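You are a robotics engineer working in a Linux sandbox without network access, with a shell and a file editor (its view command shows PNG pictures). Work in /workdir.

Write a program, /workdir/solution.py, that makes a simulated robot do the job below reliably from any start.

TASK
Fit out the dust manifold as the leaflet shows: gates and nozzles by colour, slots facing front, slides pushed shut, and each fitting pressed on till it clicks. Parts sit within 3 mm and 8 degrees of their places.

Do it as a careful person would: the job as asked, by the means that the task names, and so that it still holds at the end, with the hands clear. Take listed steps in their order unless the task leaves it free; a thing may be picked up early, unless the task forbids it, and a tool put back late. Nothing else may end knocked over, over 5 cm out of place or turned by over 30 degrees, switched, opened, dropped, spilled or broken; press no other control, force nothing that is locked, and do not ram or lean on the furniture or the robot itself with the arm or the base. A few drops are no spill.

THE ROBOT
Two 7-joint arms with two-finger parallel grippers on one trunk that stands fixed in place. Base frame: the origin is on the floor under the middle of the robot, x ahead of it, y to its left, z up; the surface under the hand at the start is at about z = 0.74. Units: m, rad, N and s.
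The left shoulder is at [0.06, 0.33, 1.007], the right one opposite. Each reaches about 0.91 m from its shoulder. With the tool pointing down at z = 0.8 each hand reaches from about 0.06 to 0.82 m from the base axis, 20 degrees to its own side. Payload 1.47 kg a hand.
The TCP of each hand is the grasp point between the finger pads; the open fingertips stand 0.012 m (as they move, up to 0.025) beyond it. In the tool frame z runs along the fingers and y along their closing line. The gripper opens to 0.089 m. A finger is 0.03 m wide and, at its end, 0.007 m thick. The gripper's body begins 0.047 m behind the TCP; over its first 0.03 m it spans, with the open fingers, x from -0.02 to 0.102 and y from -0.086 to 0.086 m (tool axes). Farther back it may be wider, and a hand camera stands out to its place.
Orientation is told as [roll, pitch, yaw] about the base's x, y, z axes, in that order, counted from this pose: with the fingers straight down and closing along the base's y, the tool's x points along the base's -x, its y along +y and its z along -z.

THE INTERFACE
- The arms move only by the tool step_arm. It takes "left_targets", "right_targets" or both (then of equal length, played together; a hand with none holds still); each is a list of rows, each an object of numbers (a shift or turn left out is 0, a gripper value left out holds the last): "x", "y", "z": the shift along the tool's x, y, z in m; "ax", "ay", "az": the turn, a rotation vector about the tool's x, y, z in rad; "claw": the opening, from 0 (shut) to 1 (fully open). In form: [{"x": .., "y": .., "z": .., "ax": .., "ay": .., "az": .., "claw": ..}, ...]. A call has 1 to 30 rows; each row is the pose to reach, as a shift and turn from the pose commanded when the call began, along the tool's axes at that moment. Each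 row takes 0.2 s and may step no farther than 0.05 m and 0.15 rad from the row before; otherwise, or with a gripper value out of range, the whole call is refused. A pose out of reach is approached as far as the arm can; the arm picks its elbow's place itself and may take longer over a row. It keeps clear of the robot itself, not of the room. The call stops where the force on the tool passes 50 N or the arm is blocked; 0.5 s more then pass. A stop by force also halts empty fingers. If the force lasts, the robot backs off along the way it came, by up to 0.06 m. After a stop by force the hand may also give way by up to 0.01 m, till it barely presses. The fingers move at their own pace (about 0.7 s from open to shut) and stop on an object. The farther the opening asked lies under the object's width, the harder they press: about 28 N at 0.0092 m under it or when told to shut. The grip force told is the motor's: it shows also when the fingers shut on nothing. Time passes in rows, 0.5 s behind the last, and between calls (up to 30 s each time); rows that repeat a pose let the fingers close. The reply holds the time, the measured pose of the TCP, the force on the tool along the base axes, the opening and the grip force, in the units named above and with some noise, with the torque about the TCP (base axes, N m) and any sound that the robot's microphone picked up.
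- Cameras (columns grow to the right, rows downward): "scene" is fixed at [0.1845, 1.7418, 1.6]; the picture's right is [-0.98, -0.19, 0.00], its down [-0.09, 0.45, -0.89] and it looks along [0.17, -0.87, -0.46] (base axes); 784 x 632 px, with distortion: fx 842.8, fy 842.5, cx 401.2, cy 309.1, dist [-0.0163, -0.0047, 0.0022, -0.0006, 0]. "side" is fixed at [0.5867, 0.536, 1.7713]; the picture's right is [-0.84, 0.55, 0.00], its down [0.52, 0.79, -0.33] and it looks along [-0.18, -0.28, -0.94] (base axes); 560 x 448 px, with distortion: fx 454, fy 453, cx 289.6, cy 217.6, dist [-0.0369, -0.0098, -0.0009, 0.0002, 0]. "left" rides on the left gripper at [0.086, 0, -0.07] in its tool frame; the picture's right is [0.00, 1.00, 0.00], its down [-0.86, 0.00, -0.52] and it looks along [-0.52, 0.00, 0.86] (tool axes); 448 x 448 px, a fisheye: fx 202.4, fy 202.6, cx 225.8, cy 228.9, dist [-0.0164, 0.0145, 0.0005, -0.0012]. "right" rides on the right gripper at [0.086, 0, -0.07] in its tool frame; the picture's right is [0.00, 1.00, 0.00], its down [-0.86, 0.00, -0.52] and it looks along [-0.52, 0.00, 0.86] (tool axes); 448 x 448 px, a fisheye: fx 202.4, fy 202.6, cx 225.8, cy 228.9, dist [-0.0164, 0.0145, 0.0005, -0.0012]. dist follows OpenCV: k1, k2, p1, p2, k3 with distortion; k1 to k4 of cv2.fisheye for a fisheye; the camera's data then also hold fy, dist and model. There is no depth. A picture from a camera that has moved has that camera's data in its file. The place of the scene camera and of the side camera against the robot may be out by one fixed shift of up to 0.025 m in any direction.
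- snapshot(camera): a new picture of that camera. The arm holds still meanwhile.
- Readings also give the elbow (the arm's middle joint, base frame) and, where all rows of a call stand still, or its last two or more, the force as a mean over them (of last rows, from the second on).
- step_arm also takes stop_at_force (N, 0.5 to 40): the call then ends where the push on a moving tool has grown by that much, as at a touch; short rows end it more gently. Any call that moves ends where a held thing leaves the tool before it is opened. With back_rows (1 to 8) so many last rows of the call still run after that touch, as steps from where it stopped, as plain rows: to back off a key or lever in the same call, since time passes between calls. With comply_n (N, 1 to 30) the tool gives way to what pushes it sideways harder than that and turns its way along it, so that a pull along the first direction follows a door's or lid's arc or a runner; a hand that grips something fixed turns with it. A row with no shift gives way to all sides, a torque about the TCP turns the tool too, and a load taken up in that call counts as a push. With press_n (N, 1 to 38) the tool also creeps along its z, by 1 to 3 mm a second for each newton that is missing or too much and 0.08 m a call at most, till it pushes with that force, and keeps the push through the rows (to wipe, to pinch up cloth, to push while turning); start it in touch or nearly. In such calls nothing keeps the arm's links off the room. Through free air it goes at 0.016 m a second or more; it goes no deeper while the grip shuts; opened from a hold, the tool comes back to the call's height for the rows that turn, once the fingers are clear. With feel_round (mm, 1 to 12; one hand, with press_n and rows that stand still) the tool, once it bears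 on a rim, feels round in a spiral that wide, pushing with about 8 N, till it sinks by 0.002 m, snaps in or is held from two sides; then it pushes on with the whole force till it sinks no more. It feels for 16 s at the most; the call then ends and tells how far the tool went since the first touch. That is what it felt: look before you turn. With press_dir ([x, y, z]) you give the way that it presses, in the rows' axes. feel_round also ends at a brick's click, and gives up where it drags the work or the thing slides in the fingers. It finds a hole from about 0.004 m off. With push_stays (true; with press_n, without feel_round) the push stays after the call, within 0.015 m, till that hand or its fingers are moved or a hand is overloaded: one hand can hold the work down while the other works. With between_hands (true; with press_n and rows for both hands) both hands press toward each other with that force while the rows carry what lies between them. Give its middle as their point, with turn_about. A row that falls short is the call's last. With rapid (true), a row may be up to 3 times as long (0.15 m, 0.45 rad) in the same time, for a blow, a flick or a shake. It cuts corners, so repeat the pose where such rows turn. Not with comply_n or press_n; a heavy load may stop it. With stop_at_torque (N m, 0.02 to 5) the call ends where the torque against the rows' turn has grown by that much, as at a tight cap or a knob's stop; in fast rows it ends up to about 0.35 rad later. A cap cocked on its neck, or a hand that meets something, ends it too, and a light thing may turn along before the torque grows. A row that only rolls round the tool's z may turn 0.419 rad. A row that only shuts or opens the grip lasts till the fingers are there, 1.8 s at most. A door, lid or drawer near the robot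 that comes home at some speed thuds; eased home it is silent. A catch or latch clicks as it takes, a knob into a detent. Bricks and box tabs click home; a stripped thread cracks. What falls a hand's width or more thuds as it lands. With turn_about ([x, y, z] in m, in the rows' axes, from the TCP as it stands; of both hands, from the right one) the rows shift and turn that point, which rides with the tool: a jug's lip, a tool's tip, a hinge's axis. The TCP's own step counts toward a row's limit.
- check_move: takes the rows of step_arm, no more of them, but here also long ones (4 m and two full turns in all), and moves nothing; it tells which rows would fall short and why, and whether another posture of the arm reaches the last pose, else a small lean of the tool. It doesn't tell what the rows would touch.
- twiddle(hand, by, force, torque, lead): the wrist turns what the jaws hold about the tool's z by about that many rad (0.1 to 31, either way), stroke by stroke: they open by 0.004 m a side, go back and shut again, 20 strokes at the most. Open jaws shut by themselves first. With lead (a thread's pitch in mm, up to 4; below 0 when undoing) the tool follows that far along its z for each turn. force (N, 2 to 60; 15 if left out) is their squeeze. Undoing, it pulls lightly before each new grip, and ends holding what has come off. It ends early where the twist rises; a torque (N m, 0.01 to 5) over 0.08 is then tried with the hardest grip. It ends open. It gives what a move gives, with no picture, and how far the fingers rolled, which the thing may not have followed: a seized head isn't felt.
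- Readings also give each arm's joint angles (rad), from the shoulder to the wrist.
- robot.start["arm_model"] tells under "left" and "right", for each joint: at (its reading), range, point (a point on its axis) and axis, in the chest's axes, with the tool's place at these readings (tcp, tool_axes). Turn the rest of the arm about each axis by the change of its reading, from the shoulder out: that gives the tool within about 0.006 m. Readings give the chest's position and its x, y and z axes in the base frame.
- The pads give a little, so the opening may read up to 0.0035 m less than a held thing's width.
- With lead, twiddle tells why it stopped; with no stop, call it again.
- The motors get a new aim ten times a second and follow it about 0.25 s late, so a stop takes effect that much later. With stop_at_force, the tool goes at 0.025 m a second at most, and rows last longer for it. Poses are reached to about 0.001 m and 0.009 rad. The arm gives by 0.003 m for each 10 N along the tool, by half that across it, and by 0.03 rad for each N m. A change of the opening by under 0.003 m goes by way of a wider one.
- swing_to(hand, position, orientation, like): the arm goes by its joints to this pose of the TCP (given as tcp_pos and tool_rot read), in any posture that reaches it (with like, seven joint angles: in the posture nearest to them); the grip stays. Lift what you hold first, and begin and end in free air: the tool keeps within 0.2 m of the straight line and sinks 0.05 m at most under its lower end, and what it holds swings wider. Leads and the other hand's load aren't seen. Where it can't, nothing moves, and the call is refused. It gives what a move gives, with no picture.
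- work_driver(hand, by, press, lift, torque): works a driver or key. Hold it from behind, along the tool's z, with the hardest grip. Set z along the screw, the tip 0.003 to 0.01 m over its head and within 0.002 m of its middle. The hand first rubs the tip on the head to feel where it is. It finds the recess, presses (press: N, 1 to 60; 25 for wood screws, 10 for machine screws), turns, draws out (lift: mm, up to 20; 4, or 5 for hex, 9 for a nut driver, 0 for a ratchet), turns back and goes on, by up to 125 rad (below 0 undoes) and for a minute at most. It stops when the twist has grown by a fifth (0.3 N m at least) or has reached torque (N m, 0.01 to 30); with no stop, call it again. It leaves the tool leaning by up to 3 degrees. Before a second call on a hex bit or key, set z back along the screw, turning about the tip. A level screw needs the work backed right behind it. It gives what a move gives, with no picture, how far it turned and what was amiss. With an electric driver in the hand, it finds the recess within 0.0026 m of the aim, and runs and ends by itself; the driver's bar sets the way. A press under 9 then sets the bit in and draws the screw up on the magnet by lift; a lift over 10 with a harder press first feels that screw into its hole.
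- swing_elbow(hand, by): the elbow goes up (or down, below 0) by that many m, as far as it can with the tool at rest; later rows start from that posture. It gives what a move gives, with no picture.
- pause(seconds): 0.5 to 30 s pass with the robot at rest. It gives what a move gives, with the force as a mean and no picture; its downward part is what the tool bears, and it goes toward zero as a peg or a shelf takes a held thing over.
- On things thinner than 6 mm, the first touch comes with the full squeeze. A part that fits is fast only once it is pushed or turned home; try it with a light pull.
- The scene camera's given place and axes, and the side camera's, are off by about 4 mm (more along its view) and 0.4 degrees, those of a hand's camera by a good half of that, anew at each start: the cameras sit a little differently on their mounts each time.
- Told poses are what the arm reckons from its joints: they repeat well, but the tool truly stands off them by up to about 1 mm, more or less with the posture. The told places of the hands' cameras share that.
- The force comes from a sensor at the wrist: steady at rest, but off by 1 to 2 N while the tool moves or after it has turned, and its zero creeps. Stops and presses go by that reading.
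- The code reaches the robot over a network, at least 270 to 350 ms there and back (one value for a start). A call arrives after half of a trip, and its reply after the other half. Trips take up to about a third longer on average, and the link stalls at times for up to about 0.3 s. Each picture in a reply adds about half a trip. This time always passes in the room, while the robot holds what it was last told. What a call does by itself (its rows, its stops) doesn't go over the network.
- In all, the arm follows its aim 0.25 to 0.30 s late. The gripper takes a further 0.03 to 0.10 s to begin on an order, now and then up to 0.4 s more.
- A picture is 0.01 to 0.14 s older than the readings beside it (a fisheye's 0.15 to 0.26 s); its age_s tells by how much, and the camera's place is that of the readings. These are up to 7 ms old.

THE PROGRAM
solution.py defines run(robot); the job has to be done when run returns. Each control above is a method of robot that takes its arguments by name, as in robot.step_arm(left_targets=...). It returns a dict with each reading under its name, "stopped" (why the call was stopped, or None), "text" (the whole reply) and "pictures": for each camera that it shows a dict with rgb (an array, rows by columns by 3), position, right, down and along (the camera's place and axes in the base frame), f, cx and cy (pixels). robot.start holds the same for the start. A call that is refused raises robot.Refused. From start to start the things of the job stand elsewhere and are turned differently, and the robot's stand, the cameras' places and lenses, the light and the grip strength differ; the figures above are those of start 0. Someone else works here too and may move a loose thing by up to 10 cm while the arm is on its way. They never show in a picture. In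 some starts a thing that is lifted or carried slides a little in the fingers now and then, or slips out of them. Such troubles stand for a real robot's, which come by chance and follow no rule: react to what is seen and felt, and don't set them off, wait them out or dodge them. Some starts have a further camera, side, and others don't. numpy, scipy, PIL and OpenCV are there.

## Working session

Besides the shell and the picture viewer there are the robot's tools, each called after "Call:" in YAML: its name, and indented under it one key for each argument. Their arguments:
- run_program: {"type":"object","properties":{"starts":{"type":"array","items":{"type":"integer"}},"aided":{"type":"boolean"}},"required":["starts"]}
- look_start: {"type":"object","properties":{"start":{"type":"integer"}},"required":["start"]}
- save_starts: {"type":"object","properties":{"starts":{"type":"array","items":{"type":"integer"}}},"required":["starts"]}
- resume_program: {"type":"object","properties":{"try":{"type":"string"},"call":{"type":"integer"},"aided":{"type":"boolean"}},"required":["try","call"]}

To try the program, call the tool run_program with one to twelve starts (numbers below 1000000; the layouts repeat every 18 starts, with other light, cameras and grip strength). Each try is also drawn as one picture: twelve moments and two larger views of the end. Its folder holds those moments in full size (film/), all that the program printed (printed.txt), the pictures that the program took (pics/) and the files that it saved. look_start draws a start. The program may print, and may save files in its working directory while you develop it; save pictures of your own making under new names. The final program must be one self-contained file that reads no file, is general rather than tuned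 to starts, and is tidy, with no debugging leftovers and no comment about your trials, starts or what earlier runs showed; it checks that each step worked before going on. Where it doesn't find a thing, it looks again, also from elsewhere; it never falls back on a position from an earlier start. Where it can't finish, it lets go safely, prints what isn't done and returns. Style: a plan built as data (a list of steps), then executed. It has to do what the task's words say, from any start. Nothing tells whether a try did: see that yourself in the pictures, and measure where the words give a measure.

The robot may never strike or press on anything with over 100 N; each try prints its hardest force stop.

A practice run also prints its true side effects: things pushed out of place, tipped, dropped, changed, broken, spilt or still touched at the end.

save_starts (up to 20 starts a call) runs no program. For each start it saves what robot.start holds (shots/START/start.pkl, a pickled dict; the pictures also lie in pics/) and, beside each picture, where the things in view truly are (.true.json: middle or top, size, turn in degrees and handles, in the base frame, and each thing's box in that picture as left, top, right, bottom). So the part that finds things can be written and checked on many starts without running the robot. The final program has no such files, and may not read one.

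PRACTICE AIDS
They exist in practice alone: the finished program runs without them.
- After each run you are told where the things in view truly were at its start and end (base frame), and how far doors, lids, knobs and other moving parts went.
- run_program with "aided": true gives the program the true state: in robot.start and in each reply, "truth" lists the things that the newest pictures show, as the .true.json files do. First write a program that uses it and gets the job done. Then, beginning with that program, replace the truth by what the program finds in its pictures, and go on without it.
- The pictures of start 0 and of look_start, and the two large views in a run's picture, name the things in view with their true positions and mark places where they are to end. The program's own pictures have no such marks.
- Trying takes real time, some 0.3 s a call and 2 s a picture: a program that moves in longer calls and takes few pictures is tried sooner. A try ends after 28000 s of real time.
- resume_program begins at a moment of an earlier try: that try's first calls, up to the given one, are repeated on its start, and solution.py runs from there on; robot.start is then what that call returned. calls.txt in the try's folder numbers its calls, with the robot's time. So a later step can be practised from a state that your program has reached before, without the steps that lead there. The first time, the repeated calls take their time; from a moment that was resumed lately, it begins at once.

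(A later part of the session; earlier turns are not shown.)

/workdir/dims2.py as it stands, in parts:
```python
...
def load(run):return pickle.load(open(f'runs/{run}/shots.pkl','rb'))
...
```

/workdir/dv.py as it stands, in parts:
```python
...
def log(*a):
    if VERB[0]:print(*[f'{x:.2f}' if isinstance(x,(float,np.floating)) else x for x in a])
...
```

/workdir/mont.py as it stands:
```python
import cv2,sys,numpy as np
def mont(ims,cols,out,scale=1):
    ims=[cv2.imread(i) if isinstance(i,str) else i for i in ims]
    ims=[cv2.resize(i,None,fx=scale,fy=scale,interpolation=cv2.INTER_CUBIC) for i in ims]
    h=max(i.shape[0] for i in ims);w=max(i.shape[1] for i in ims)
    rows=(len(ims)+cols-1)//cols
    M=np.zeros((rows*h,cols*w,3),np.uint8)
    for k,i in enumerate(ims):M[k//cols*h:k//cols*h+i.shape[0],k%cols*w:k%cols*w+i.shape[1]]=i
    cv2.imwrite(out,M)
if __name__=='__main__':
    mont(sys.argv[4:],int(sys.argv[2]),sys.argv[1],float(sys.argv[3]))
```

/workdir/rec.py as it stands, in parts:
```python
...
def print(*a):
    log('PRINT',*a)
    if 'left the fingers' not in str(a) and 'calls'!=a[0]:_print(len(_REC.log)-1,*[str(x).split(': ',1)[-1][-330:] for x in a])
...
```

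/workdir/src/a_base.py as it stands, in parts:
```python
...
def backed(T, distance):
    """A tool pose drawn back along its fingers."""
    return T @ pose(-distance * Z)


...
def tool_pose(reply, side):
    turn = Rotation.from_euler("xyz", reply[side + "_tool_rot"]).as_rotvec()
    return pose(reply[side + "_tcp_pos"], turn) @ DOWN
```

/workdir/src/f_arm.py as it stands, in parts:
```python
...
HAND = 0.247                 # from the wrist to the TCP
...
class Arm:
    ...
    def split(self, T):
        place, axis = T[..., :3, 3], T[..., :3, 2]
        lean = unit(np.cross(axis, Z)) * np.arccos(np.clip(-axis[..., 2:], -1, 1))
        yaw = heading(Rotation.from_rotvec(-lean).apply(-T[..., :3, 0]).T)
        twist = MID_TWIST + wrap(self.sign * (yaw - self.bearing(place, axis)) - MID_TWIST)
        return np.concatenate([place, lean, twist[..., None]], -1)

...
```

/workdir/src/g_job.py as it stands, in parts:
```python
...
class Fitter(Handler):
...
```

```bash
cd /workdir && sed -n 330,540p src/g_job.py
```

```text
        """Measures how the part sits in the fingers. That it has slid has to fit better by doubt."""
        arm, part, judge = self.arm, self.arm.load, self.world.judge
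        taken, axis = arm.T @ arm.first_grip, arm.T[:3, 1]
        score, T, _ = judge([view], part, taken, play((0.6, 0.2, 0.3), (0.3, 0.4, 0.3), arm.T), radii=(3, 2))
        slips = np.array([np.r_[-4 * MM * Z, 0 * Z], 0.15 * np.r_[np.cross(axis, taken[:3, 3] - apply(arm.T, 0.015 * Z)), axis]])
        freedom = np.r_[slips, play((0.4, 0.2, 0), (0, 0, 0), arm.T)[:2]]
        starts = [moved(taken, *(x @ slips).reshape(2, 3)) for x in np.array(
            [(0, 0), (1.5, 0), (-1, 0), (0.5, 1.2), (0.5, -1.2), (0, 2.4), (0, -2.4), (0, 4), (0, -4)])]
        better, slid, _ = max((judge([view], part, start, freedom, radii=(6, 3, 2)) for start in starts), key=lambda fit: fit[0])
        log(" held", *(x for s, U in ((score, T), (better, slid)) for x in (s, *(v * k for v, k in zip(between(arm.first_grip, inv(arm.T) @ U), (1e3, 1 / DEG))))))
        part.T = slid if better > score + doubt else T
        arm.grip = inv(arm.T) @ part.T
        return max(score, better)

    def put_down(self, release, rest):
        """Sets the held part on the table."""
        arm, part = self.arm, self.arm.load
        self.travel(arm, moved(release, 0.06 * Z) @ inv(arm.grip))
        arm.feel(-Z, 0.066, 4, 0.004)
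        part.T, part.known = rest, False
        self.let_go(part)

    def recover(self):
        """After a setback: sets down what the hand holds, and parks it."""
        arm = self.arm
        for last_resort in (False, True):
            with contextlib.suppress(Setback, self.robot.Refused):
                if part := arm and arm.load:
                    place = self.world.free_places(part)[0]
                    if last_resort or arm.swivel > 1.5 or not arm.is_at(arm.aim):
                        arm.swing(self.rise(place))
                    releases, rests, costs = self.table_goals(part)
                    grasps = inv(arm.grip)[None], [part.width], np.zeros(1)
                    handling = not last_resort and self.choose(part, grasps, [arm.parking @ arm.grip], releases, costs, [arm])
                    lowered = moved(part.T, np.r_[place - part.place[:2], BENCH - apply(part.T, part.shape.cloud)[:, 2].min()])
                    if arm.load:
                        self.put_down(*((releases[handling.goal], rests[handling.goal]) if handling else [lowered] * 2))
                self.park()


# ---------------------------------------------------------------- fitting

CATCH = 7.5 * MM             # a fitting meets its catch within this of its seat
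GIVE = 0.3 * MM              # how far the arm gives for each newton
TOLERANCE = 3 * MM


class Fitter(Handler):
    def line_up(self, part, spin, doubt=0.11):
        """Brings the held part before its seat, measures both, and returns the tool's pose at the seat."""
        arm, world = self.arm, self.world
        stand = moved(part.goal @ spin, world.manifold.T[:3, :3] @ part.standoff) @ inv(arm.grip)
        self.travel(arm, stand if arm.spare(stand) > 0.008 else arm.within_reach(stand))
        view = arm.view()
        world.sight_manifold(view)
        score = self.sight_load(view, doubt)
        release = part.release @ spin @ inv(arm.grip)
        if (score < 0.45 or norm(between(arm.first_grip, arm.grip)[1]) > part.sway
                or clearance(world.obstacles([part]), release, hand_boxes(part.width)) < 0.3 * MM):
            raise Setback(f"the {part.name} has slid too far in the fingers")
        return part.goal @ spin @ inv(arm.grip)

    def approach(self, entry):
        """From where the part was measured to just before its seat: across, then down."""
        arm = self.arm
        arm.go(moved(entry, max(arm.aim[2, 3] - entry[2, 3], 0) * Z), entry, stride=0.02)

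    def press_on(self, name):
        part = self.world.parts[name]
        if not part.fitted:
            spin = self.fetch(part)
            if not any(self.press_home(part, self.line_up(part, spin, doubt)) for doubt in (0.11, 0.03, 0.25)):
                raise Setback(f"the {name} did not click")
            part.T, part.fitted = part.goal, True
            self.let_go(part)
        self.check_seat(part, self.glance())

    def press_home(self, part, tool):
        """Presses the held part on till it clicks; where it does not, draws it off again."""
        arm, way, run_up = self.arm, part.goal[:3, :3] @ part.way, part.depth + 0.008

        def left():
            return between(arm.T, tool)[0] @ way

        self.approach(moved(tool, -run_up * way))
        arm.feel(way, run_up, 7)
        log(" left", between(arm.T, tool)[0] * 1e3, arm.heard)
        if left() > CATCH and not arm.clicked:
            arm.feel_round(way, 12)
            log(" round", between(arm.T, tool)[0] * 1e3, arm.heard, str(arm.stopped)[30:60])
        for force in (13, 19, 25):
            if not arm.clicked and (left() < CATCH or not arm.stopped):
                arm.feel(way, max(left(), 0) + 0.003 + force * GIVE, force, 0.0012)
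                log(" press", force, left() * 1e3, arm.heard)
        if arm.clicked:
            return True
        home = left() < 2.5 * MM
        if home:
            arm.feel(way, 0.006, 3)
            if arm.feel(-way, 0.006, 7, 0.001) and left() < 3.5 * MM:
                return True
        for _ in range(3):
            if left() < run_up - 0.003:
                arm.feel(-way, run_up - left(), 25)
        if home and len(part.twins) > 1:
            arm.grip, part.votes[:] = arm.grip @ part.flips[-1 if part.fell else 0], 0
            raise Setback(f"the {part.name} went on without a click: it may be the wrong way round")
        return False

    def slide_in(self, name):
        part = self.world.parts[name]
        if not part.fitted:
            tool = self.line_up(part, self.fetch(part))
            tries = (0, 0.4), (0, 1.5), (0, -0.8), (0, 2.7), (1.2, 0.8), (-1.2, 0.8), (0, -2)
            if not any(self.enter_slot(part, moved(tool, (0, y * MM, z * MM))) for y, z in tries):
                raise Setback(f"the {name} did not go into its slot")
            part.T, part.fitted = part.goal @ pose(between(part.goal, part.T)[0] @ part.goal[:3, 0] * X), True
            self.let_go(part)
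        self.push_shut(part)
        self.check_seat(part, self.glance())

    def enter_slot(self, part, tool):
        """Feeds the held slide into its slot; where it does not go in, draws it back."""
        arm, way, run_up = self.arm, part.goal[:3, 0], part.depth + 0.006

        def left():
            return between(arm.T, tool)[0] @ way

        self.approach(moved(tool, -run_up * way))
        arm.feel(way, 0.013, 3.5, 0.001)
        log(" enter", between(arm.T, tool)[0] * 1e3, between(arm.T, tool)[1] / DEG, bool(arm.stopped))
        for _ in range(2):
            if part.short + 0.003 < left() < part.depth - 0.004:
                arm.feel(way, left() - part.short, 6)
        if left() < part.short + 0.008:
            return True
        arm.feel(-way, run_up - left(), 15, 0.005)
        return False

    def push_shut(self, part):
        """Pushes a slide's tab against its gate with the fingertips."""
        gap, way = 0.016, part.goal[:3, 0]
        run_up = between(part.T, part.goal)[0] @ way + 0.014
        tab, corner = pose((-29.5 * MM - run_up, 0, -6 * MM)), pose(np.array([15.5, 0, -fingertip(gap)]) * MM)
        poses = [part.goal @ tab @ rot(-lean * Y) @ DOWN @ corner for lean in np.arange(0.1, 0.8, 0.1)]
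        self.take_stand([(arm, T, arm.strain(backed(moved(T, run_up * way), 0.05)))
                         for arm in self.arms for T in poses], gap, 0.005)
        arm = self.arm
        shut = moved(arm.aim, run_up * way)

        def left():
            return between(arm.T, shut)[0] @ way

        for force in (6, 8, 11):
            if left() > 0.8 * MM:
                arm.feel(way, left() + 0.004, force, 0.0015)
        log(" pushed", left() * 1e3)
        ajar = max(left(), 0)
        part.T = moved(part.goal, -ajar * way)
        arm.feel(-way, 0.008, 15, 0.004)
        arm.go(backed(arm.aim, 0.05), gap=OPEN)
        if ajar > TOLERANCE:
            raise Setback(f"the {part.name} did not shut")

    def glance(self):
        """A view from where the working hand is, with the fingers out of the way."""
        if self.arm:
            self.arm.set_gap(OPEN)
            return self.arm.view()

    def sight_fitted(self, view, part):
        """The pose in which a view shows a part at its seat or short of it, or None."""
        world, freedom = self.world, play(0.5 + 2.5 * abs(part.way), (0.2, 0.2, 3), part.goal)
        fits = [world.judge([view], part, part.goal @ pose(-short * part.way), freedom)
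                for short in np.arange(0, part.short + CATCH, 0.006)]
        score, T, _ = max(fits, key=lambda fit: fit.score + 0.1 * (fit is fits[0]))
        log("SEATED", part.name, score, between(part.goal, T)[0] * 1e3, between(part.goal, T)[1] / DEG)
        return T if score > 0.6 else None

    def check_seat(self, part, view):
        """Measures a fitted part, from elsewhere too if need be; returns the view that shows it on its seat."""
        world, eyes, point = self.world, [], part.goal[:3, 3] - 0.04 * X

        def cost(eye):
            return sum(2 * (norm(eye - other) < 0.08) for other in eyes) + 10 * (eye - point)[0]

        for _ in range(3):
            view = view or self.look_at(point, [0.2, 0.24], 0.03, cost)
            world.sight_manifold(view)
            T = self.sight_fitted(view, part)
            if T is not None and norm(between(part.goal, T)[0]) < TOLERANCE:
                part.T = moved(part.goal, turn=between(part.goal, T)[1] * Z * isinstance(part, Gate))
                part.known = part.fitted = True
                return view
            eyes, view = [*eyes, view.eye], None
        part.known = part.fitted = T is not None
        part.T = T if part.fitted else part.T
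        raise Setback(f"the {part.name} is not on its seat")

    def inspect(self, names):
        """Looks the whole over, and fits anew what has come off or open."""
        view = None
        for part in map(self.world.parts.get, names):
            try:
                view = self.check_seat(part, view)
            except Setback:
                (self.slide_in if isinstance(part, Slide) else self.press_on)(part.name)
                view = None
```

```bash
cd /workdir && cat src/b_mesh.py src/c_shapes.py src/d_view.py
```

```text
# ---------------------------------------------------------------- shapes

TABLE, RED, YELLOW, BLUE, GREEN, WHITE, BLACK, WOOD, VAGUE = range(9)
SHADED = 16                  # added to a material for the inside of a bore


class Shape:
    """A mesh of quads, each of one material, made of lofts."""

    def __init__(self, fine=True):
        self.sides, self.pitch = (48, 6.283) if fine else (16, 21)
        self.verts = np.zeros((0, 3))
        self.quads = np.zeros((0, 4), int)
        self.edges = np.zeros((0, 4), int)   # two vertices, two faces
        self.paint = np.zeros(0, int)

    def loft(self, paint, profile, place=np.eye(4)):
        """Adds a solid from rings (z, size[, material from here on]) in mm.

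        A size is a radius or the half sides of a rectangle. The profile
        runs upward on the outside and downward in a bore."""
        angles = np.arange(self.sides) * 2 * np.pi / self.sides
        circle = np.c_[np.cos(angles), np.sin(angles)]
        square = np.clip(np.arcsin(circle) * 4 / np.pi, -1, 1)
        rings, paints = [], []
        for z, size, *change in profile:
            ring = np.c_[(square if np.ndim(size) else circle) * size, np.full(self.sides, z)]
            if rings:
                last = rings[-1]
                n = max(1, int(np.ceil(norm(ring - last, axis=1).max() / self.pitch)))
                rings += [last + (ring - last) * i / n for i in range(1, n)]
                paints += [paint] * n
            rings.append(ring)
            paint = change[0] if change else paint
        v = len(self.verts) + np.arange(len(rings) * self.sides).reshape(-1, self.sides)
        f = len(self.quads) + np.arange(len(paints) * self.sides).reshape(-1, self.sides)
        w = np.roll(v, -1, 1)

        def table(*columns):
            return np.stack(columns, -1).reshape(-1, 4)

        self.verts = np.vstack([self.verts, apply(place, np.vstack(rings) * MM)])
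        self.quads = np.vstack([self.quads, table(v[:-1], w[:-1], w[1:], v[1:])])
        self.edges = np.vstack([self.edges, table(v[1:-1], w[1:-1], f[:-1], f[1:]),
                                table(v[:-1], v[1:], f, np.roll(f, 1, 1))])
        self.paint = np.r_[self.paint, np.repeat(paints, self.sides)]
        corners = self.verts[self.quads]
        self.centres = corners.mean(1)
        self.normals = unit(np.cross(corners[:, 2] - corners[:, 0], corners[:, 3] - corners[:, 1]))
        return self

    def box(self, paint, lo, hi, place=np.eye(4)):
        lo, hi = np.minimum(lo, hi), np.maximum(lo, hi)
        half, mid = (hi - lo)[:2] / 2, (hi + lo) / 2 * (MM, MM, 0)
        return self.loft(paint, [(lo[2], 0), (lo[2], half), (hi[2], half), (hi[2], 0)], place @ pose(mid))

    def cloud(self):
        """Points all over the surface, a few millimetres apart."""
        return self.verts[np.unique(np.round(self.verts / 0.0037), axis=0, return_index=True)[1]]

    def outline(self, eye):
        """Ends of the edges that may bound a material as seen from eye, and their faces."""
        front = ((eye - self.centres) * self.normals).sum(1) > 0
        a, b, f, g = self.edges.T
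        keep = (front[f] != front[g]) | (front[f] & (self.paint[f] != self.paint[g]))
        return self.verts[a[keep]], self.verts[b[keep]], np.where(front[f], f, g)[keep]


BENCH = 0.74                 # height of the table
PITCH = 95.3                 # between the ports, mm
PIPE = 42                    # height of the pipe's axis, mm


def manifold_shape():
    """The pipe lies along y, the red port toward +y; the front is -x."""
    def sleeve(a, b):
        return [(a, 26.5, WHITE), (a + 1.5, 28), (b - 1.5, 28), (b, 26.5, VAGUE)]

    profile = [(-152, 20), (-172, 20, GREEN), (-172, 21), (-170.5, 22.4), (-150, 22.4, VAGUE),
               *sleeve(-150, -139), (-139, 25, GREEN)]
    for y in (-PITCH, 0, PITCH):
        profile += [(y - 33, 25, VAGUE), *sleeve(y - 33, y + 33), (y + 33, 25, GREEN)]
    profile += [(139, 25, VAGUE), *sleeve(139, 150), (150, 22.4, GREEN), (170.5, 22.4), (172, 21),
                (172, 20, VAGUE), (152, 20)]
    shape = Shape().loft(VAGUE, profile, pose(PIPE * MM * Z, -90 * DEG * X))
    for y, colour in ((-PITCH, BLUE), (0, YELLOW), (PITCH, RED)):
        shape.loft(WHITE, [(52, 24.5), (76, 24.5, colour), (76, 25), (88, 25), (88, 24.5, WHITE), (91.3, 24.5),
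                           (92, 23.8), (92, 21.4), (91.2, 20.6, WHITE + SHADED), (76, 20.6, VAGUE), (70, 20.6),
                           (70, 0)], pose(y * MM * Y))
    for y in (-47, 47):
        shape.box(VAGUE, (-46, y - 10, 0), (46, y + 10, 28))
    return shape


def leaflet_shape():
    """The sheet leans back from its lower edge, toward +x, on a stand."""
    shape = Shape()
    for y in range(-210, 210, 105):
        shape.box(WHITE, (0, y, 0), (1, y + 105, 297), rot(27 * DEG * Y))
    return shape.box(VAGUE, (70, -200, 0), (193, 200, 110)).box(VAGUE, (10, -200, 0), (70, 200, 3))


@functools.lru_cache
def rest_shape(fine=True):
    """The rails run along x."""
    shape = Shape(fine)
    for y, size in ((-23.5, (6, 6.5)), (0, (3, 17)), (23.5, (6, 6.5))):
        shape.loft(VAGUE, [(-35, 0), (-35, size, WOOD), (35, size, VAGUE), (35, 0)],
                   pose((0, y * MM, size[0] * MM), 90 * DEG * Y))
    return shape


# The parts have their origin in the middle. All but the slide go on along their -z.

def gate_shape(colour, fine=True):
    """The slot is in the face toward -x."""
    plate = (29, 28)
    return Shape(fine).loft(colour + SHADED, [
        (-25, 17.3), (-25, 18.7), (-23.5, 20), (-7, 20), (-7, plate), (7, plate, colour), (7, 20), (23.5, 20),
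        (25, 18.7), (25, 17.3, colour + SHADED), (15, 17.3, VAGUE), (-25, 17.3)])


def slide_shape(fine=True):
    """The tab is at -x and points up."""
    return Shape(fine).box(BLACK, (-29.5, -22, -11), (-23.5, 22, 11)).box(WHITE, (-23.5, -22, -11), (29.5, 22, -9))


def nozzle_shape(colour, neck, top, fine=True):
    return Shape(fine).loft(colour, [
        (-top, 20.5), (-top, 24), (18.5 - top, 24), (31 - top, neck), (top - 3, neck), (top, neck - 1.4),
        (top, neck - 3.4, colour + SHADED), (top - 10, neck - 3.4, VAGUE), (-top, 20.5)])


def cap_shape(fine=True):
    return Shape(fine).loft(VAGUE, [(9, 0), (9, 22.8), (-4, 22.8, WHITE + SHADED), (-14, 22.8, WHITE), (-14, 27),
                                    (11.5, 27), (13.7, 24), (13.7, 0)])


def cuff_shape(fine=True):
    return Shape(fine).loft(BLACK, [(-26, 23.5), (-26, 26.9), (-8, 26.9), (4, 27.6), (26, 27.5), (26, 20, VAGUE),
                                    (-4, 20), (-4, 23.5), (-26, 23.5)])


def fingertip(gap):
    """How far the fingers reach beyond the TCP, in mm: they swing on links."""
    return np.sqrt(55 ** 2 - (gap * 500 - 9) ** 2) - 31.3


def hand_shape(gap, paint=VAGUE, margin=1.0):
    """The hand as its own camera sees it."""
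    g, tip, m = gap * 500, fingertip(gap) + margin, margin
    shape = Shape()
    for k in (-1, 1):
        shape.box(paint, (-14.15 - m, k * (g + 0.05), tip - 30), (14.15 + m, k * (g + 1.6), tip - 0.2))
        shape.box(paint, (-15.5 - m, k * (g + 1.6), tip - 30), (15.5 + m, k * (g + 7.7 + m), tip))
    shape.sides = 16
    for k in (-1, 1):
        shape.box(VAGUE, (-16, k * g, tip - 45), (16, k * (g + 12), tip - 30))
        shape.box(VAGUE, (-11, k * (g + 7), tip - 45), (11, k * (g + 13), tip - 7))
        shape.box(VAGUE, (-19, k * (g + 2), -75), (19, k * (g + 38), tip - 36))
    return shape.box(VAGUE, (-38, -55, -110), (38, 55, -58))


@functools.lru_cache(64)
def hand_boxes(gap):
    """Corners of the boxes that the hand fills: fingers, knuckles, body, wrist and camera."""
    g, tip = gap * 500, fingertip(gap) + 1.5
    finger = np.array([[(-15.5, g, tip - 40), (15.5, g + 7.7, tip)], [(-11, g, tip - 40), (11, g + 13, tip - 8)],
                       [(-17, g, -60), (17, g + 24, tip - 37)], [(-18, g, -90), (18, g + 42, tip - 48)]])
    rest = [[(-20, -45, -80), (20, 45, -47)], [(-40, -54, -160), (40, 54, -60)], [(-60, -60, -300), (60, 60, -150)],
            [(60, -24, -100), (104, 24, -48)], [(30, -12, -160), (90, 12, -80)]]
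    return np.sort(np.concatenate([finger, finger * (1, -1, 1), rest]), axis=1) * MM



# ---------------------------------------------------------------- pictures

# Typical colours of the materials, as log ratios to the table's.
TINTS = np.zeros((2 * SHADED, 3))
TINTS[:VAGUE] = np.log(np.array([
    (140, 105, 85), (165, 42, 36), (195, 150, 25), (42, 72, 145), (52, 128, 102),
    (205, 198, 195), (44, 41, 40), (200, 175, 152)]) / (140, 105, 85))
TINTS[SHADED:] = TINTS[:SHADED] - 0.6
# Two axes of hue and a subdued one of brightness, so that shadows count for little.
FEATURES = np.array([(1, -1, 0), (0.5, 0.5, -1), (0.1, 0.1, 0.1)]).T
# How well a pixel's label (column) bears out a material (row).
ALIKE = np.eye(2 * SHADED, VAGUE + 1, dtype=np.float32)
ALIKE[WHITE, WOOD] = ALIKE[WOOD, WHITE] = 0.8
ALIKE[WHITE, BLACK] = ALIKE[BLACK, WHITE] = ALIKE[BLACK, WOOD] = ALIKE[WOOD, BLACK] = 0.4
ALIKE[VAGUE:] = 0.85
FIELD = 1.04                 # usable angle off a hand camera's axis


class View:
    """A hand camera's picture, with the camera's pose T and the hand in it."""

    def __init__(self, picture, T, hand):
        self.picture, self.rgb, self.T, self.hand = picture, picture["rgb"].astype(np.float32), T, hand
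        self.focal = np.array([picture["f"], picture["fy"]])
        self.centre = np.array([picture["cx"], picture["cy"]])
        self.dist = np.r_[np.asarray(picture["dist"])[::-1], 1]
        self.pixels = np.dstack(np.indices(self.rgb.shape[:2])[::-1])

    @property
    def eye(self):
        return self.T[:3, 3]

    def project(self, points):
        q = (points - self.eye) @ self.T[:3, :3]
        r = np.hypot(q[..., 0], q[..., 1]) + 1e-12
        angle = np.minimum(np.arctan2(r, q[..., 2]), 1.6)
        return q[..., :2] * (angle * np.polyval(self.dist, angle ** 2) / r)[..., None] * self.focal + self.centre

    def rays(self, pixels):
        q = (pixels - self.centre) / self.focal
        angles = np.linspace(0, 1.6, 400)
        angle = np.interp(norm(q, axis=-1, keepdims=True), angles * np.polyval(self.dist, angles ** 2), angles)
        return np.concatenate([unit(q) * np.sin(angle), np.cos(angle)], -1) @ self.T[:3, :3].T

    def on_level(self, pixels, z):
        rays = self.rays(pixels)
        return self.eye + rays * (z - self.eye[2]) / np.minimum(rays[..., 2:], -1e-3)

    def shows(self, pixels):
        return norm((pixels - self.centre) / self.focal, axis=-1) < FIELD

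    def free(self):
        """The pixels that the hand does not cover."""
        hand = Drawing(self, []).covers(self.hand, self.pixels)
        hand |= np.maximum.accumulate(hand & (self.pixels[..., 1] > self.centre[1] + 0.4 * self.focal[1]))
        return self.shows(self.pixels) & (cv2.dilate(np.uint8(hand), disc(3)) == 0)

    def labels(self):
        """The material of each pixel, judged against the colour of the table around it."""
        seen = np.log(cv2.GaussianBlur(self.rgb, (0, 0), 0.7) + 2) @ FEATURES
        brown = (self.shows(self.pixels) & (self.rays(self.pixels)[..., 2] < -0.55)
                 & (abs(seen[..., :2] - (0.33, 0.45)) < (0.2, 0.33)).all(2) & (self.rgb.max(2) > 45))
        if brown.sum() < 500:
            return np.full(brown.shape, VAGUE)
        seen -= np.median(seen[brown], 0)
        bare = (norm(seen[..., :2], axis=2) < 0.08) * 1.0
        red, yellow, light = np.moveaxis(seen, 2, 0)
        light = light - cv2.blur(light * bare, (81, 81)) / (cv2.blur(bare, (81, 81)) + 0.02)
        grey = -red - yellow
        rules = {RED: red > 0.33, YELLOW: yellow > 0.35, BLUE: yellow < np.minimum(1.15 * red, -0.56),
                 GREEN: red < -0.42, BLACK: light < np.minimum(grey - 0.36, 0), WHITE: grey > 0.4, WOOD: grey > 0.14}
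        return np.select(list(rules.values()), list(rules), TABLE)


def lookup(image, pixels):
    u, v = np.moveaxis(np.round(pixels).astype(int), -1, 0)
    return image[v.clip(0, image.shape[0] - 1), u.clip(0, image.shape[1] - 1)]


def fill(image, corners, depth, values):
    """Paints quads from the farthest to the nearest."""
    order = np.argsort(-depth)
    for quad, value in zip(np.round(corners[order] * 16).astype(np.int32), values[order].tolist()):
        cv2.fillConvexPoly(image, quad, value, cv2.LINE_8, 4)
    return image


class Drawing:
    """What a view should show of some bodies and of the hand, all over or just around those in focus."""

    def __init__(self, view, bodies, focus=()):
        self.bodies = list(dict.fromkeys([*bodies, view.hand]))
        faces = [body.faces(view) for body in self.bodies]
        corners, depth, paint = map(np.concatenate, zip(*faces))
        owner = np.repeat(np.arange(len(faces)), [len(f[0]) for f in faces])
        self.paint, self.owner, self.depth = np.r_[paint, TABLE], np.r_[owner, -1], np.r_[depth, 9.0]
        wanted = np.arange(len(depth))
        if focus:
            box = np.concatenate([body.faces(view)[0][:, 0] for body in focus])
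            wanted = wanted[((corners[:, 0] > box.min(0, initial=1e4) - 40)
                             & (corners[:, 0] < box.max(0, initial=-1e4) + 40)).all(1)]
        self.image = fill(np.full(np.multiply(view.rgb.shape[:2], 2), -1, np.int32),
                          2 * corners[wanted], depth[wanted], wanted)

    def face(self, pixels):
        return lookup(self.image, 2 * pixels)

    def covers(self, body, pixels):
        return self.owner[self.face(pixels)] == self.bodies.index(body)


class Body:
    def __init__(self, shape, T=np.eye(4)):
        self.shape, self.T = shape, T
        self.drawn = None, None

    @property
    def place(self):
        return self.T[:3, 3]

    @property
    def found(self):
        return self.place[2] > BENCH / 2

    def faces(self, view):
        """Corner pixels, distance and material of the quads that face the camera."""
        key = self.T.tobytes() + view.T.tobytes()
        if key != self.drawn[0]:
            shape = self.shape
            to_eye = apply(inv(self.T), view.eye) - shape.centres
            pixels = view.project(apply(self.T, shape.verts))
            near = norm((pixels - view.centre) / view.focal, axis=1) < FIELD + 0.25
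            keep = near[shape.quads].all(1) & ((to_eye * shape.normals).sum(1) > 0)
            self.drawn = key, (pixels[shape.quads[keep]], norm(to_eye[keep], axis=1), shape.paint[keep])
        return self.drawn[1]


class Outline:
    """Points of a body where a view should show one material meeting another."""

    def __init__(self, view, body, drawing):
        self.view, self.body = view, body
        eye = apply(inv(body.T), view.eye)
        a, b, face = body.shape.outline(eye)
        a, b, face = np.r_[a, b], np.r_[b, a], np.r_[face, face]
        self.points = 0.75 * a + 0.25 * b
        self.along = unit(b - a)
        out = np.cross(self.along, self.points - eye)
        self.along *= np.sign(((self.points - body.shape.centres[face]) * out).sum(1))[:, None]
        at, _, normal = self.in_picture()
        probes = at + normal * np.array([-2.2, -0.9, 0.9, 2.2])[:, None, None]
        seen, own = drawing.paint[drawing.face(probes)], body.shape.paint[face]
        ahead = norm(self.points - eye, axis=1) - drawing.depth[drawing.face(probes[1:3])].min(0)
        keep = (view.shows(at) & drawing.covers(body, probes[1]) & (ahead < 0.012)
                & (seen[0] == own) & (seen[1] == own) & (seen[2] != own) & (seen[3] == seen[2])
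                & (own != VAGUE) & (seen[2] != VAGUE))
        length = norm(view.project(apply(body.T, a)) - view.project(apply(body.T, b)), axis=1) / 2
        self.points, self.along, self.length = self.points[keep], self.along[keep], length[keep].clip(0, 4)
        self.step = ((TINTS[seen[2]] - TINTS[own]) @ FEATURES)[keep]

    def pixels(self, points):
        return self.view.project(apply(self.body.T, points))

    def in_picture(self):
        """Pixels, tangents and outward normals."""
        at = self.pixels(self.points)
        tangent = unit(self.pixels(self.points + 1e-4 * self.along) - at)
        return at, tangent, tangent[:, ::-1] * (1, -1)

    def match(self, radius):
        """How far out along its normal each edge is found, and how clearly (0 to 1)."""
        at, tangent, normal = self.in_picture()
        s = np.arange(-radius - 3, radius + 3.1, 0.5)
        grid = (at[:, None, None] + normal[:, None, None] * s[:, None, None]
                + tangent[:, None, None] * np.array([-1.2, 0, 1.2])[:, None])
        grid = grid.reshape(len(at), -1, 2).astype(np.float32)
        cut = cv2.remap(self.view.rgb, grid, None, cv2.INTER_CUBIC).reshape(len(at), len(s), 3, 3).mean(2).clip(0)

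        def slope(values):
            return 2 * gaussian_filter1d(values, 1.6, axis=1, order=1, mode="nearest")

        change = slope(cut) / (gaussian_filter1d(cut, 6, axis=1, mode="nearest") + 6)
        fit = (change @ FEATURES * self.step[:, None]).sum(2) / (self.step ** 2).sum(1)[:, None]
        peak = (fit > np.roll(fit, 1, 1)) & (fit >= np.roll(fit, -1, 1)) & (abs(s) <= radius + 1)
        score = peak * np.minimum(fit, 0.25) * np.exp(-0.5 * (s / (radius + 1)) ** 2)
        i, j = np.arange(len(at)), score.argmax(1)
        clear = np.clip((fit[i, j] - 0.03) / 0.08, 0, 1) * (score[i, j] > 0)
        # Blur mixes light linearly, so the exact place comes from linear colours.
        steep = slope((cut / 255) ** 2.2)
        steep = (steep * unit(steep[i, j])[:, None]).sum(2)
        j = np.where(abs(s - s[j, None]) <= 2, steep, -1).argmax(1).clip(1, len(s) - 2)
        a, b, c = steep[i, j - 1], steep[i, j], steep[i, j + 1]
        offset = s[j] + np.clip(0.25 * (a - c) / np.minimum(a - 2 * b + c, -1e-9), -0.5, 0.5)
        return offset, clear * (b >= a) * (b >= c)



def adjust(sights, count, arrange, others=(), radii=(6, 3, 2)):
    """Finds the numbers for which outlines lie on the edges in the pictures.

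    sights holds pairs of a view and the bodies in it. arrange sets the poses
    from count numbers, each likely within 1 of 0. Returns the share of the
    outlines that lies on edges."""
    x, quality = np.zeros(count), 0
    for radius in radii:
        outlines = []
        for view, bodies in sights:
            drawing = Drawing(view, [*bodies, *others], bodies)
            outlines += [o for o in (Outline(view, body, drawing) for body in bodies) if len(o.points) > 2]
        if not outlines:
            return 0
        at, _, normal, offset, clear, length, share = map(np.concatenate, zip(*(
            (*o.in_picture(), *o.match(radius), o.length, o.length / (o.length.sum() + 150)) for o in outlines)))
        J = np.zeros((count, len(at)))
        for row, nudge in zip(J, 1e-3 * np.eye(count)):
            arrange(x + nudge)
            row[:] = ((np.vstack([o.pixels(o.points) for o in outlines]) - at) * normal).sum(1) / 1e-3
        # Errors along an outline go together: a long one counts for little more than a short one.
        weight = 200 * clear * share / (1 + (3 * offset / radius) ** 2)
        x = x + np.linalg.solve(np.eye(count) + J * weight @ J.T, J @ (weight * offset) - x)
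        arrange(x)
        quality = np.average(clear / (1 + offset ** 2), weights=length)
    return quality


def refine(views, group, freedom, others=(), radii=(6, 3, 2)):
    """Fits bodies as one to the views. Each row of freedom is a likely shift and turn of the first body."""
    start = group[0].T
    places = [inv(start) @ body.T for body in group]

    def arrange(x):
        for body, place in zip(group, places):
            body.T = moved(start, *(x @ freedom).reshape(2, 3)) @ place

    return adjust([(view, group) for view in views], len(freedom), arrange, others, radii)


def play(shift, turn, frame=np.eye(4)):
    """A freedom for refine: so many mm and degrees along and about a frame's axes."""
    return np.diag(np.r_[np.multiply(shift, MM), np.multiply(turn, DEG)]) @ np.kron(np.eye(2), frame[:3, :3].T)


def agreement(view, bodies, others):
    """How well the colours bear out the bodies where they are, and what share of them is in sight."""
    points = np.vstack([view.project(apply(body.T, body.shape.cloud)) for body in bodies])
    lo, hi = (points.min(0) - 10).clip(0).astype(int), (points.max(0) + 10).clip(0).astype(int)
    window = np.s_[lo[1]:hi[1], lo[0]:hi[0]]
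    if not view.shows(points).any():
        return 0, 0
    drawing, pixels, labels = Drawing(view, [*bodies, *others], bodies), view.pixels[window], view.labels[window]
    face, shown = drawing.face(pixels), view.shows(pixels)
    paint, own = drawing.paint[face], np.isin(drawing.owner[face], range(len(bodies))).astype(np.uint8)
    inside = (cv2.erode(own, disc(1)) > 0) & shown
    around = (cv2.dilate(own, disc(9)) > cv2.dilate(own, disc(2))) & shown & (paint == TABLE)
    spill = np.isin(labels[around], paint[inside]).sum()
    seen = view.shows(points) & np.isin(drawing.owner[drawing.face(points)], range(-1, len(bodies)))
    return ALIKE[paint[inside], labels[inside]].sum() / (inside.sum() + spill + 1), seen.mean()


def disc(radius):
    return cv2.getStructuringElement(cv2.MORPH_ELLIPSE, (2 * radius + 1,) * 2)
```

```bash
cd /workdir && cat dv.py lg.py t12.py t14.py sm.py; ls runs | tail -30
```

```text
from lg import *
from mont import mont
import glob,time
for f in sorted(glob.glob('src/*.py')):exec(compile(open(f).read(),f,'exec'))
np.set_printoptions(precision=2,suppress=True,linewidth=170)
PAL=np.array([(90,110,140),(0,0,255),(0,220,255),(255,60,0),(0,200,0),(255,255,255),(0,0,0),(255,150,255),(99,99,99)],np.uint8)
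RUNS6=[f'006_start{i}' for i in (0,2,3,4,6,8,9,11,12,13,15,17)]
def snaps(L):
    last=L[0][2]
    for i,(n,k,r) in enumerate(L):
        if n=='snapshot':yield i,k['camera'],r['pictures'][k['camera']],last,r.get('truth')
        elif isinstance(r,dict) and 'left_tcp_pos' in r:last=r
def camT(p):
    return pose(p['position'],Rotation.from_matrix(np.array([p['right'],p['down'],p['along']]).T).as_rotvec())
import types
VERB=[0]
def log(*a):
    if VERB[0]:print(*[f'{x:.2f}' if isinstance(x,(float,np.floating)) else x for x in a])
def overlay(v,bodies,crop=None,scale=1):
    d=Drawing(v,bodies);im=(255*(v.rgb/255)**.8).astype(np.uint8)[...,::-1];o0=np.zeros(2)
    if crop is not None:
        c,h=crop;o0=np.round(v.project(c))-h;im=cv2.getRectSubPix(im.copy(),(2*h,2*h),tuple(map(float,o0+h-.5)))
    im=cv2.resize(im,None,fx=scale,fy=scale,interpolation=cv2.INTER_CUBIC)
    for b in bodies:
        for u in Outline(v,b,d).in_picture()[0]:cv2.circle(im,tuple(np.round((u-o0+.5)*scale-.5).astype(int).tolist()),int(scale>2),(0,255,0),-1)
    return im
def err(part,truth):
    key=part.name.split()[-1];key={'gate':'blast gate'}.get(key,key)
    ts=[t for t in truth if key in t['name']]
    if not ts:return None
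    t=min(ts,key=lambda t:norm(part.place-t['centre']))
    return (part.place-t['centre'])*1e3,wrap(heading(part.T[:,0])-(t['yaw']+90)*DEG)/DEG if len(part.spins)==1 else wrap(heading(part.T[:,2])-(t['yaw']+(70 if 'cap' in key else -104.5))*DEG)/DEG if part.rest else 0
import functools as _ft
@_ft.lru_cache(2)
def rundata(run):return loadlog(run),pickle.load(open(f'runs/{run}/state.pkl','rb'))
def restore(run,i):
    L,S=rundata(run);s=S[i];F=Fitter(types.SimpleNamespace(start=L[0][2],check_move=lambda **k:{'text':'ok'}));W=F.world
    a=F.arm=[a for a in F.arms if a.side==s['side']][0];a.T=a.aim=s['T'];a.mount=pose(0.5e-3*Z*run.startswith('008'))@s['mount'];a.gap=s['gap'];a.grip=a.first_grip=s['grip'];a.load=W.parts.get(s['load'])
    F.park=lambda:None
    W.manifold.T,W.surveyed,W.leaflet.T=s['manifold'],s['surveyed'],s['leaflet']
    for n,(T,k,f,c,h,r,*e) in s['parts'].items():
        p=W.parts[n];p.T,p.known,p.fitted,p.support,p.handled,p.fell=T,k,f,int(c),h,e[0] if e else h
        if p.rest:p.rest.T=r
    S0=[x for x in S.values() if sum(v[1] for v in x['parts'].values())>5][0];W.places=[v[0][:2,3] for v in S0['parts'].values() if v[1]]
    if a.load:a.load.width=a.gap
    return F,View(L[i][2]['pictures'][a.side],a.T@a.mount,Body(hand_shape(a.gap),a.T)),L[i][2].get('truth')
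import pickle,cv2,sys,glob,numpy as np
def loadlog(run):
    L=pickle.load(open(f'runs/{run}/log.pkl','rb'))
    for n,k,r in L:
        if isinstance(r,dict):
            for p in (r.get('pictures') or {}).values():p['rgb']=cv2.imdecode(p['rgb'],1)
    return L
if __name__=='__main__':
    L=loadlog(sys.argv[1]);a=int(sys.argv[2]);b=int(sys.argv[3])
    f=lambda v,n:' '.join(f'{x:.{n}f}' for x in v)
    for i,(n,k,r) in list(enumerate(L))[a:b]:
        s=k.get('hand') or k.get('camera') or ('left' if 'left_targets' in k else 'right')
        if n in('snapshot','start'):print(i,n,s[0]);continue
        if n=='check_move' or not isinstance(r,dict):print(i,n,s[0],str(r.get('text') if isinstance(r,dict) else r)[:int(sys.argv[4]) if len(sys.argv)>4 else 130]);continue
        print(i,n[:5],s[0],len(k.get(s+'_targets',[])),*[f'{x[:5]}={v}' for x,v in k.items() if np.isscalar(v) and x!='hand'],f"t{r['t']:.0f}|",f(np.array(r[s+'_tcp_pos'])*1000,1),'|',f(r[s+'_tool_rot'],3),'|F',f(r[s+'_contact_force'],0),'|g%.1f'%(r[s+'_finger_gap']*1000),'|q',f(r[s+'_joint angles'],1),r.get('heard') or '',(r['stopped'] or '')[:int(sys.argv[4]) if len(sys.argv)>4 else 30])
from dv import *
import os,re
VERB[0]=0
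for d in sorted(sum((glob.glob(f'runs/{p}_*') for p in sys.argv[1].split(',')),[])):
    run=os.path.basename(d);L,S=rundata(run);done=set()
    for i,s in S.items():
        n=s['load']
        if not n or n in done or not re.search(sys.argv[2],n):continue
        done.add(n);F,v,tr=restore(run,i);F.world.sight_manifold(v);VERB[0]=1;print(run,i,end='');F.sight_load(v);VERB[0]=0
# replay find sequences: run name i j k...
from dv import *
run,name=sys.argv[1:3];ii=list(map(int,sys.argv[3:]));VERB[0]=1
F,v,tr=restore(run,ii[0]);W=F.world;p=W.parts[name];ims=[]
for i in ii:
    _,v,tr=restore(run,i);t=time.time();W.observe(v,p);print(i,p.known,p.support,err(p,tr),round(np.arccos(p.T[2,2])/DEG),p.votes,'%.1fs'%(time.time()-t))
    ims.append(overlay(v,[p]+W.bodies([p]),(p.place,75),2.5))
mont(ims,4,'v/a.png')
import sys,glob,re,pickle,numpy as np
for d in sorted(glob.glob(f'runs/{sys.argv[1]}*')):
    L=pickle.load(open(d+'/log.pkl','rb'));T=open(d+'/dev.txt').read().splitlines()
    R=[(i,n,k,r) for i,(n,k,r) in enumerate(L) if isinstance(r,dict) and 'left_tcp_pos' in r]
    q=np.array([r[s+'_joint angles'] for i,n,k,r in R[4:] for s in('left','right')])
    F=max((np.linalg.norm(r[s+'_contact_force']),i) for i,n,k,r in R for s in('left','right'))
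    snd=[(i,r['heard']) for i,n,k,r in R if r.get('heard') and r['heard']!='snap']
    print(d[5:],'q1',abs(q[:,0]).max().round(1),'q3',abs(q[:,2]).max().round(1),'F %.0f@%d'%F,'snaps',sum(r.get('heard')=='snap' for i,n,k,r in R),snd,'round',sum(' round ' in l for l in T),'enter',sum(' enter ' in l for l in T),'nofollow',sum('cannot follow' in l for l in T),'lost',sum(' lost ' in l for l in T),'elbow',sum(n=='swing_elbow' for n,k,r in L),'refused',[i for i,(n,k,r) in enumerate(L) if not isinstance(r,dict)])
008_start7
008_start8
008_start9
009_start14
009_start4
009_start6
010_start10
010_start11
010_start13
010_start15
010_start16
010_start17
010_start18
010_start19
010_start20
010_start21
010_start3
010_start7
011_start22
011_start23
011_start24
011_start25
011_start26
011_start27
011_start28
011_start29
011_start30
011_start31
011_start32
011_start33
```

```bash
cd /workdir && awk '$1>=85 && $1<=135' runs/011_start22/dev.txt | cut -c1-200; python lg.py 011_start22 92 112 150
```

```text
86  see blue gate 0.92 [0.79 0.36 0] -0.21 0
86  votes [1.0 -1.0 -0.72 -1.2]
90  plan left 3.18 82 [0.03 -0.52 3.3] [0 -0.52 3.8] [-4.2 0 7.2] 56.00
93  see blue gate 0.87 [0.64 1.7 0] 0.01 0
96  at grasp blue gate 0.88 [-0.01 -0.83 0] 0.05 None
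99 TESTDROP 17 27
99 PRINT press on the blue gate, slot to the front: the blue gate left the fingers
102 PRINT press on the blue gate, slot to the front: the left arm did not get there: it fell short
105 PRINT press on the blue gate, slot to the front: the left arm did not get there: it fell short
108 PRINT press on the blue gate, slot to the front: the left arm did not get there: it fell short
110 PRINT Not done: press on the blue gate, slot to the front; shut the red gate with a slide; shut the yellow gate with a slide; shut the blue gate with a slide; press on the red nozzle; press on the
111 PRINT calls 112 pics 20 cpu 36
92 step_ l 27 t230| 489.3 290.6 837.1 | -0.002 0.525 -3.093 |F 0 0 0 |g88.8 |q 0.5 -0.0 -0.6 2.6 -1.4 -0.0 1.3  
93 snapshot l
94 step_ l 4 t233| 504.9 292.8 811.9 | 0.000 0.527 -3.091 |F 0 0 0 |g68.0 |q 0.4 0.2 -0.5 2.4 -2.0 -0.1 2.0  
95 step_ l 9 stop_=7 t235| 528.0 292.9 772.7 | -0.001 0.529 -3.093 |F 1 -0 -0 |g68.0 |q 0.0 0.3 -0.1 2.3 -2.3 -0.0 2.3  
96 snapshot l
97 step_ l 1 t238| 527.2 293.3 772.7 | -0.002 0.528 -3.093 |F -0 -0 0 |g56.0 |q 0.0 0.3 -0.1 2.3 -2.3 -0.0 2.3  
98 step_ l 5 t240| 527.3 293.5 801.9 | -0.002 0.528 -3.093 |F -0 0 -0 |g56.0 |q 0.3 0.3 -0.4 2.3 -2.1 -0.1 2.1  
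99 step_ l 20 t245| 643.0 39.3 882.4 | -0.040 0.525 3.088 |F 0 -0 -0 |g76.0 |q 1.1 1.4 -1.7 1.1 -1.6 -1.2 3.1  
100 step_ l 15 t246| 641.4 37.2 892.1 | -0.035 0.529 3.080 |F -0 -0 -0 |g76.0 |q 1.1 1.4 -1.7 1.1 -1.6 -1.3 3.1  
101 step_ l 6 t248| 641.6 37.2 892.2 | -0.035 0.529 3.080 |F -0 -0 0 |g76.0 |q 1.1 1.4 -1.7 1.1 -1.6 -1.3 3.1  
102 step_ l 6 t251| 641.6 37.2 892.2 | -0.035 0.529 3.080 |F 0 -0 0 |g76.0 |q 1.1 1.4 -1.7 1.1 -1.6 -1.3 3.1  
103 step_ l 6 t253| 641.6 37.1 892.2 | -0.035 0.529 3.080 |F 0 -0 -0 |g76.0 |q 1.1 1.4 -1.7 1.1 -1.6 -1.3 3.1  
104 step_ l 6 t255| 641.6 37.2 892.2 | -0.035 0.529 3.080 |F -0 -0 0 |g76.0 |q 1.1 1.4 -1.7 1.1 -1.6 -1.3 3.1  
105 step_ l 6 t257| 641.6 37.1 892.2 | -0.035 0.529 3.080 |F -0 -0 0 |g76.0 |q 1.1 1.4 -1.7 1.1 -1.6 -1.3 3.1  
106 step_ l 6 t259| 641.6 37.2 892.2 | -0.035 0.529 3.080 |F -0 -0 0 |g76.0 |q 1.1 1.4 -1.7 1.1 -1.6 -1.3 3.1  
107 step_ l 6 t261| 641.6 37.2 892.2 | -0.035 0.529 3.080 |F -0 -0 0 |g76.0 |q 1.1 1.4 -1.7 1.1 -1.6 -1.3 3.1  
108 step_ l 6 t264| 641.6 37.2 892.2 | -0.035 0.529 3.080 |F -0 -0 0 |g76.0 |q 1.1 1.4 -1.7 1.1 -1.6 -1.3 3.1  
109 step_ l 6 t266| 641.6 37.2 892.2 | -0.035 0.529 3.080 |F -0 -0 0 |g76.0 |q 1.1 1.4 -1.7 1.1 -1.6 -1.3 3.1  
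110 step_ l 6 t268| 641.6 37.2 892.2 | -0.035 0.529 3.080 |F -0 -0 0 |g76.0 |q 1.1 1.4 -1.7 1.1 -1.6 -1.3 3.1  
111 step_ l 6 t270| 641.6 37.2 892.2 | -0.035 0.529 3.080 |F -0 0 0 |g76.0 |q 1.1 1.4 -1.7 1.1 -1.6 -1.3 3.1  
```

```bash
cd /workdir && cat > q6.py <<'E'
from dv import *
import os
L=pickle.load(open('runs/011_start22/log.pkl','rb'))
m=L[0][2]['arm_model']['left']
for k in m:print(k,np.array(m[k]).round(3).tolist())
rows=[]
for d in sorted(glob.glob('runs/01[01]_*')):
    L=pickle.load(open(d+'/log.pkl','rb'));F=Fitter(types.SimpleNamespace(start=L[0][2]))
    bad=[]
    for i,(n,k,r) in enumerate(L):
        if n!='step_arm' or not isinstance(r,dict):continue
        a=F.arms['left_targets' in k];q=np.array(r[a.side+'_joint angles']);T=tool_pose(r,a.side)
        rows.append(np.r_[q,a.split(T),backed(T,HAND)[:3,3]-a.shoulder,T[:3,2],np.array(r[a.side+'_elbow'])-a.shoulder])
        if q[5]<0.15 or abs(q[4])>1.3:bad.append((i,round(q[4],1),round(q[5],1)))
    print(d[5:],len(bad),bad[::max(1,len(bad)//5)])
np.save('v/q.npy',rows)
E
python q6.py | sed 's/np.float64//g'
```

```text
at [0.477, -0.074, 0.056, 1.933, 0.005, 1.283, -2.61]
range [[-3.054, 3.054], [-2.025, 2.059], [-3.054, 3.054], [-0.052, 3.159], [-3.054, 3.054], [-1.658, 3.107], [-3.054, 3.054]]
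point [[0.06, 0.33, 0.0], [0.06, 0.33, 0.0], [0.041, 0.34, 0.292], [0.086, 0.313, 0.296], [0.388, 0.135, 0.273], [0.388, 0.135, 0.273], [0.453, 0.097, 0.176]]
axis [[0.0, 0.0, -1.0], [0.459, 0.888, 0.0], [0.066, -0.034, -0.997], [0.508, 0.861, 0.004], [-0.826, 0.486, 0.284], [0.507, 0.862, -0.001], [0.0, 0.001, 1.0]]Traceback (most recent call last):
  File "/workdir/q6.py", line 5, in <module>
    for k in m:print(k,np.array(m[k]).round(3).tolist())
                       ~~~~~~~~~~~~~~~~~~~~^^^
numpy._core._exceptions._UFuncOutputCastingError: Cannot cast ufunc 'multiply' output from dtype('float64') to dtype('bool') with casting rule 'same_kind'
```

```bash
cd /workdir && sed -i '/^for k in m/d' q6.py && python q6.py | sed 's/np.float64//g; s/[()]//g'
```

```text
010_start10 1 [281, -0.3, 0.1]
010_start11 0 []
010_start13 2 [44, -0.9, 0.1, 46, -0.9, 0.1]
010_start15 0 []
010_start16 4 [90, 0.2, 0.1, 91, 0.2, 0.0, 93, 0.2, 0.0, 94, 0.2, 0.1]
010_start17 1 [276, -0.2, 0.1]
010_start18 0 []
010_start19 0 []
010_start20 4 [325, -0.2, 0.1, 328, -0.1, 0.1, 336, -0.1, 0.1, 342, -0.4, 0.1]
010_start21 1 [288, 0.2, 0.1]
010_start3 2 [104, -0.1, 0.1, 311, 0.1, 0.1]
010_start7 0 []
011_start22 18 [92, -1.4, -0.0, 97, -2.3, -0.0, 100, -1.6, -1.3, 103, -1.6, -1.3, 106, -1.6, -1.3, 109, -1.6, -1.3]
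011_start23 2 [116, 1.3, 0.2, 118, 1.3, 0.2]
011_start24 1 [474, 0.2, 0.1]
011_start25 10 [264, 1.4, 0.3, 267, 1.8, 0.3, 274, -1.0, 0.1, 567, -0.1, 0.1, 669, -0.1, 0.1]
011_start26 16 [224, -1.1, 0.1, 228, -0.8, 0.0, 266, -0.4, -0.7, 269, -0.4, -0.8, 474, -0.2, -0.1, 627, -0.2, -0.1]
011_start27 9 [574, 1.5, 0.3, 576, 1.5, 0.3, 577, 1.6, 0.2, 579, 1.6, 0.2, 580, 1.4, 0.2, 604, -0.2, 0.1, 646, -0.2, 0.1, 702, -0.2, 0.1, 758, -0.2, 0.1]
011_start28 8 [448, -0.2, 0.1, 454, -0.1, 0.1, 499, -0.2, 0.1, 505, -0.1, 0.1, 550, -0.3, 0.1, 556, -0.1, 0.1, 601, -0.2, 0.1, 607, -0.1, 0.1]
011_start29 0 []
011_start30 11 [91, -0.6, 0.1, 95, -0.5, 0.1, 106, 0.9, 0.1, 677, -0.2, 0.1, 719, -0.2, 0.1, 740, -0.2, 0.1]
011_start31 4 [45, -0.9, 0.1, 47, -0.9, 0.1, 65, -0.8, 0.1, 67, -0.8, 0.1]
011_start32 0 []
011_start33 0 []
```

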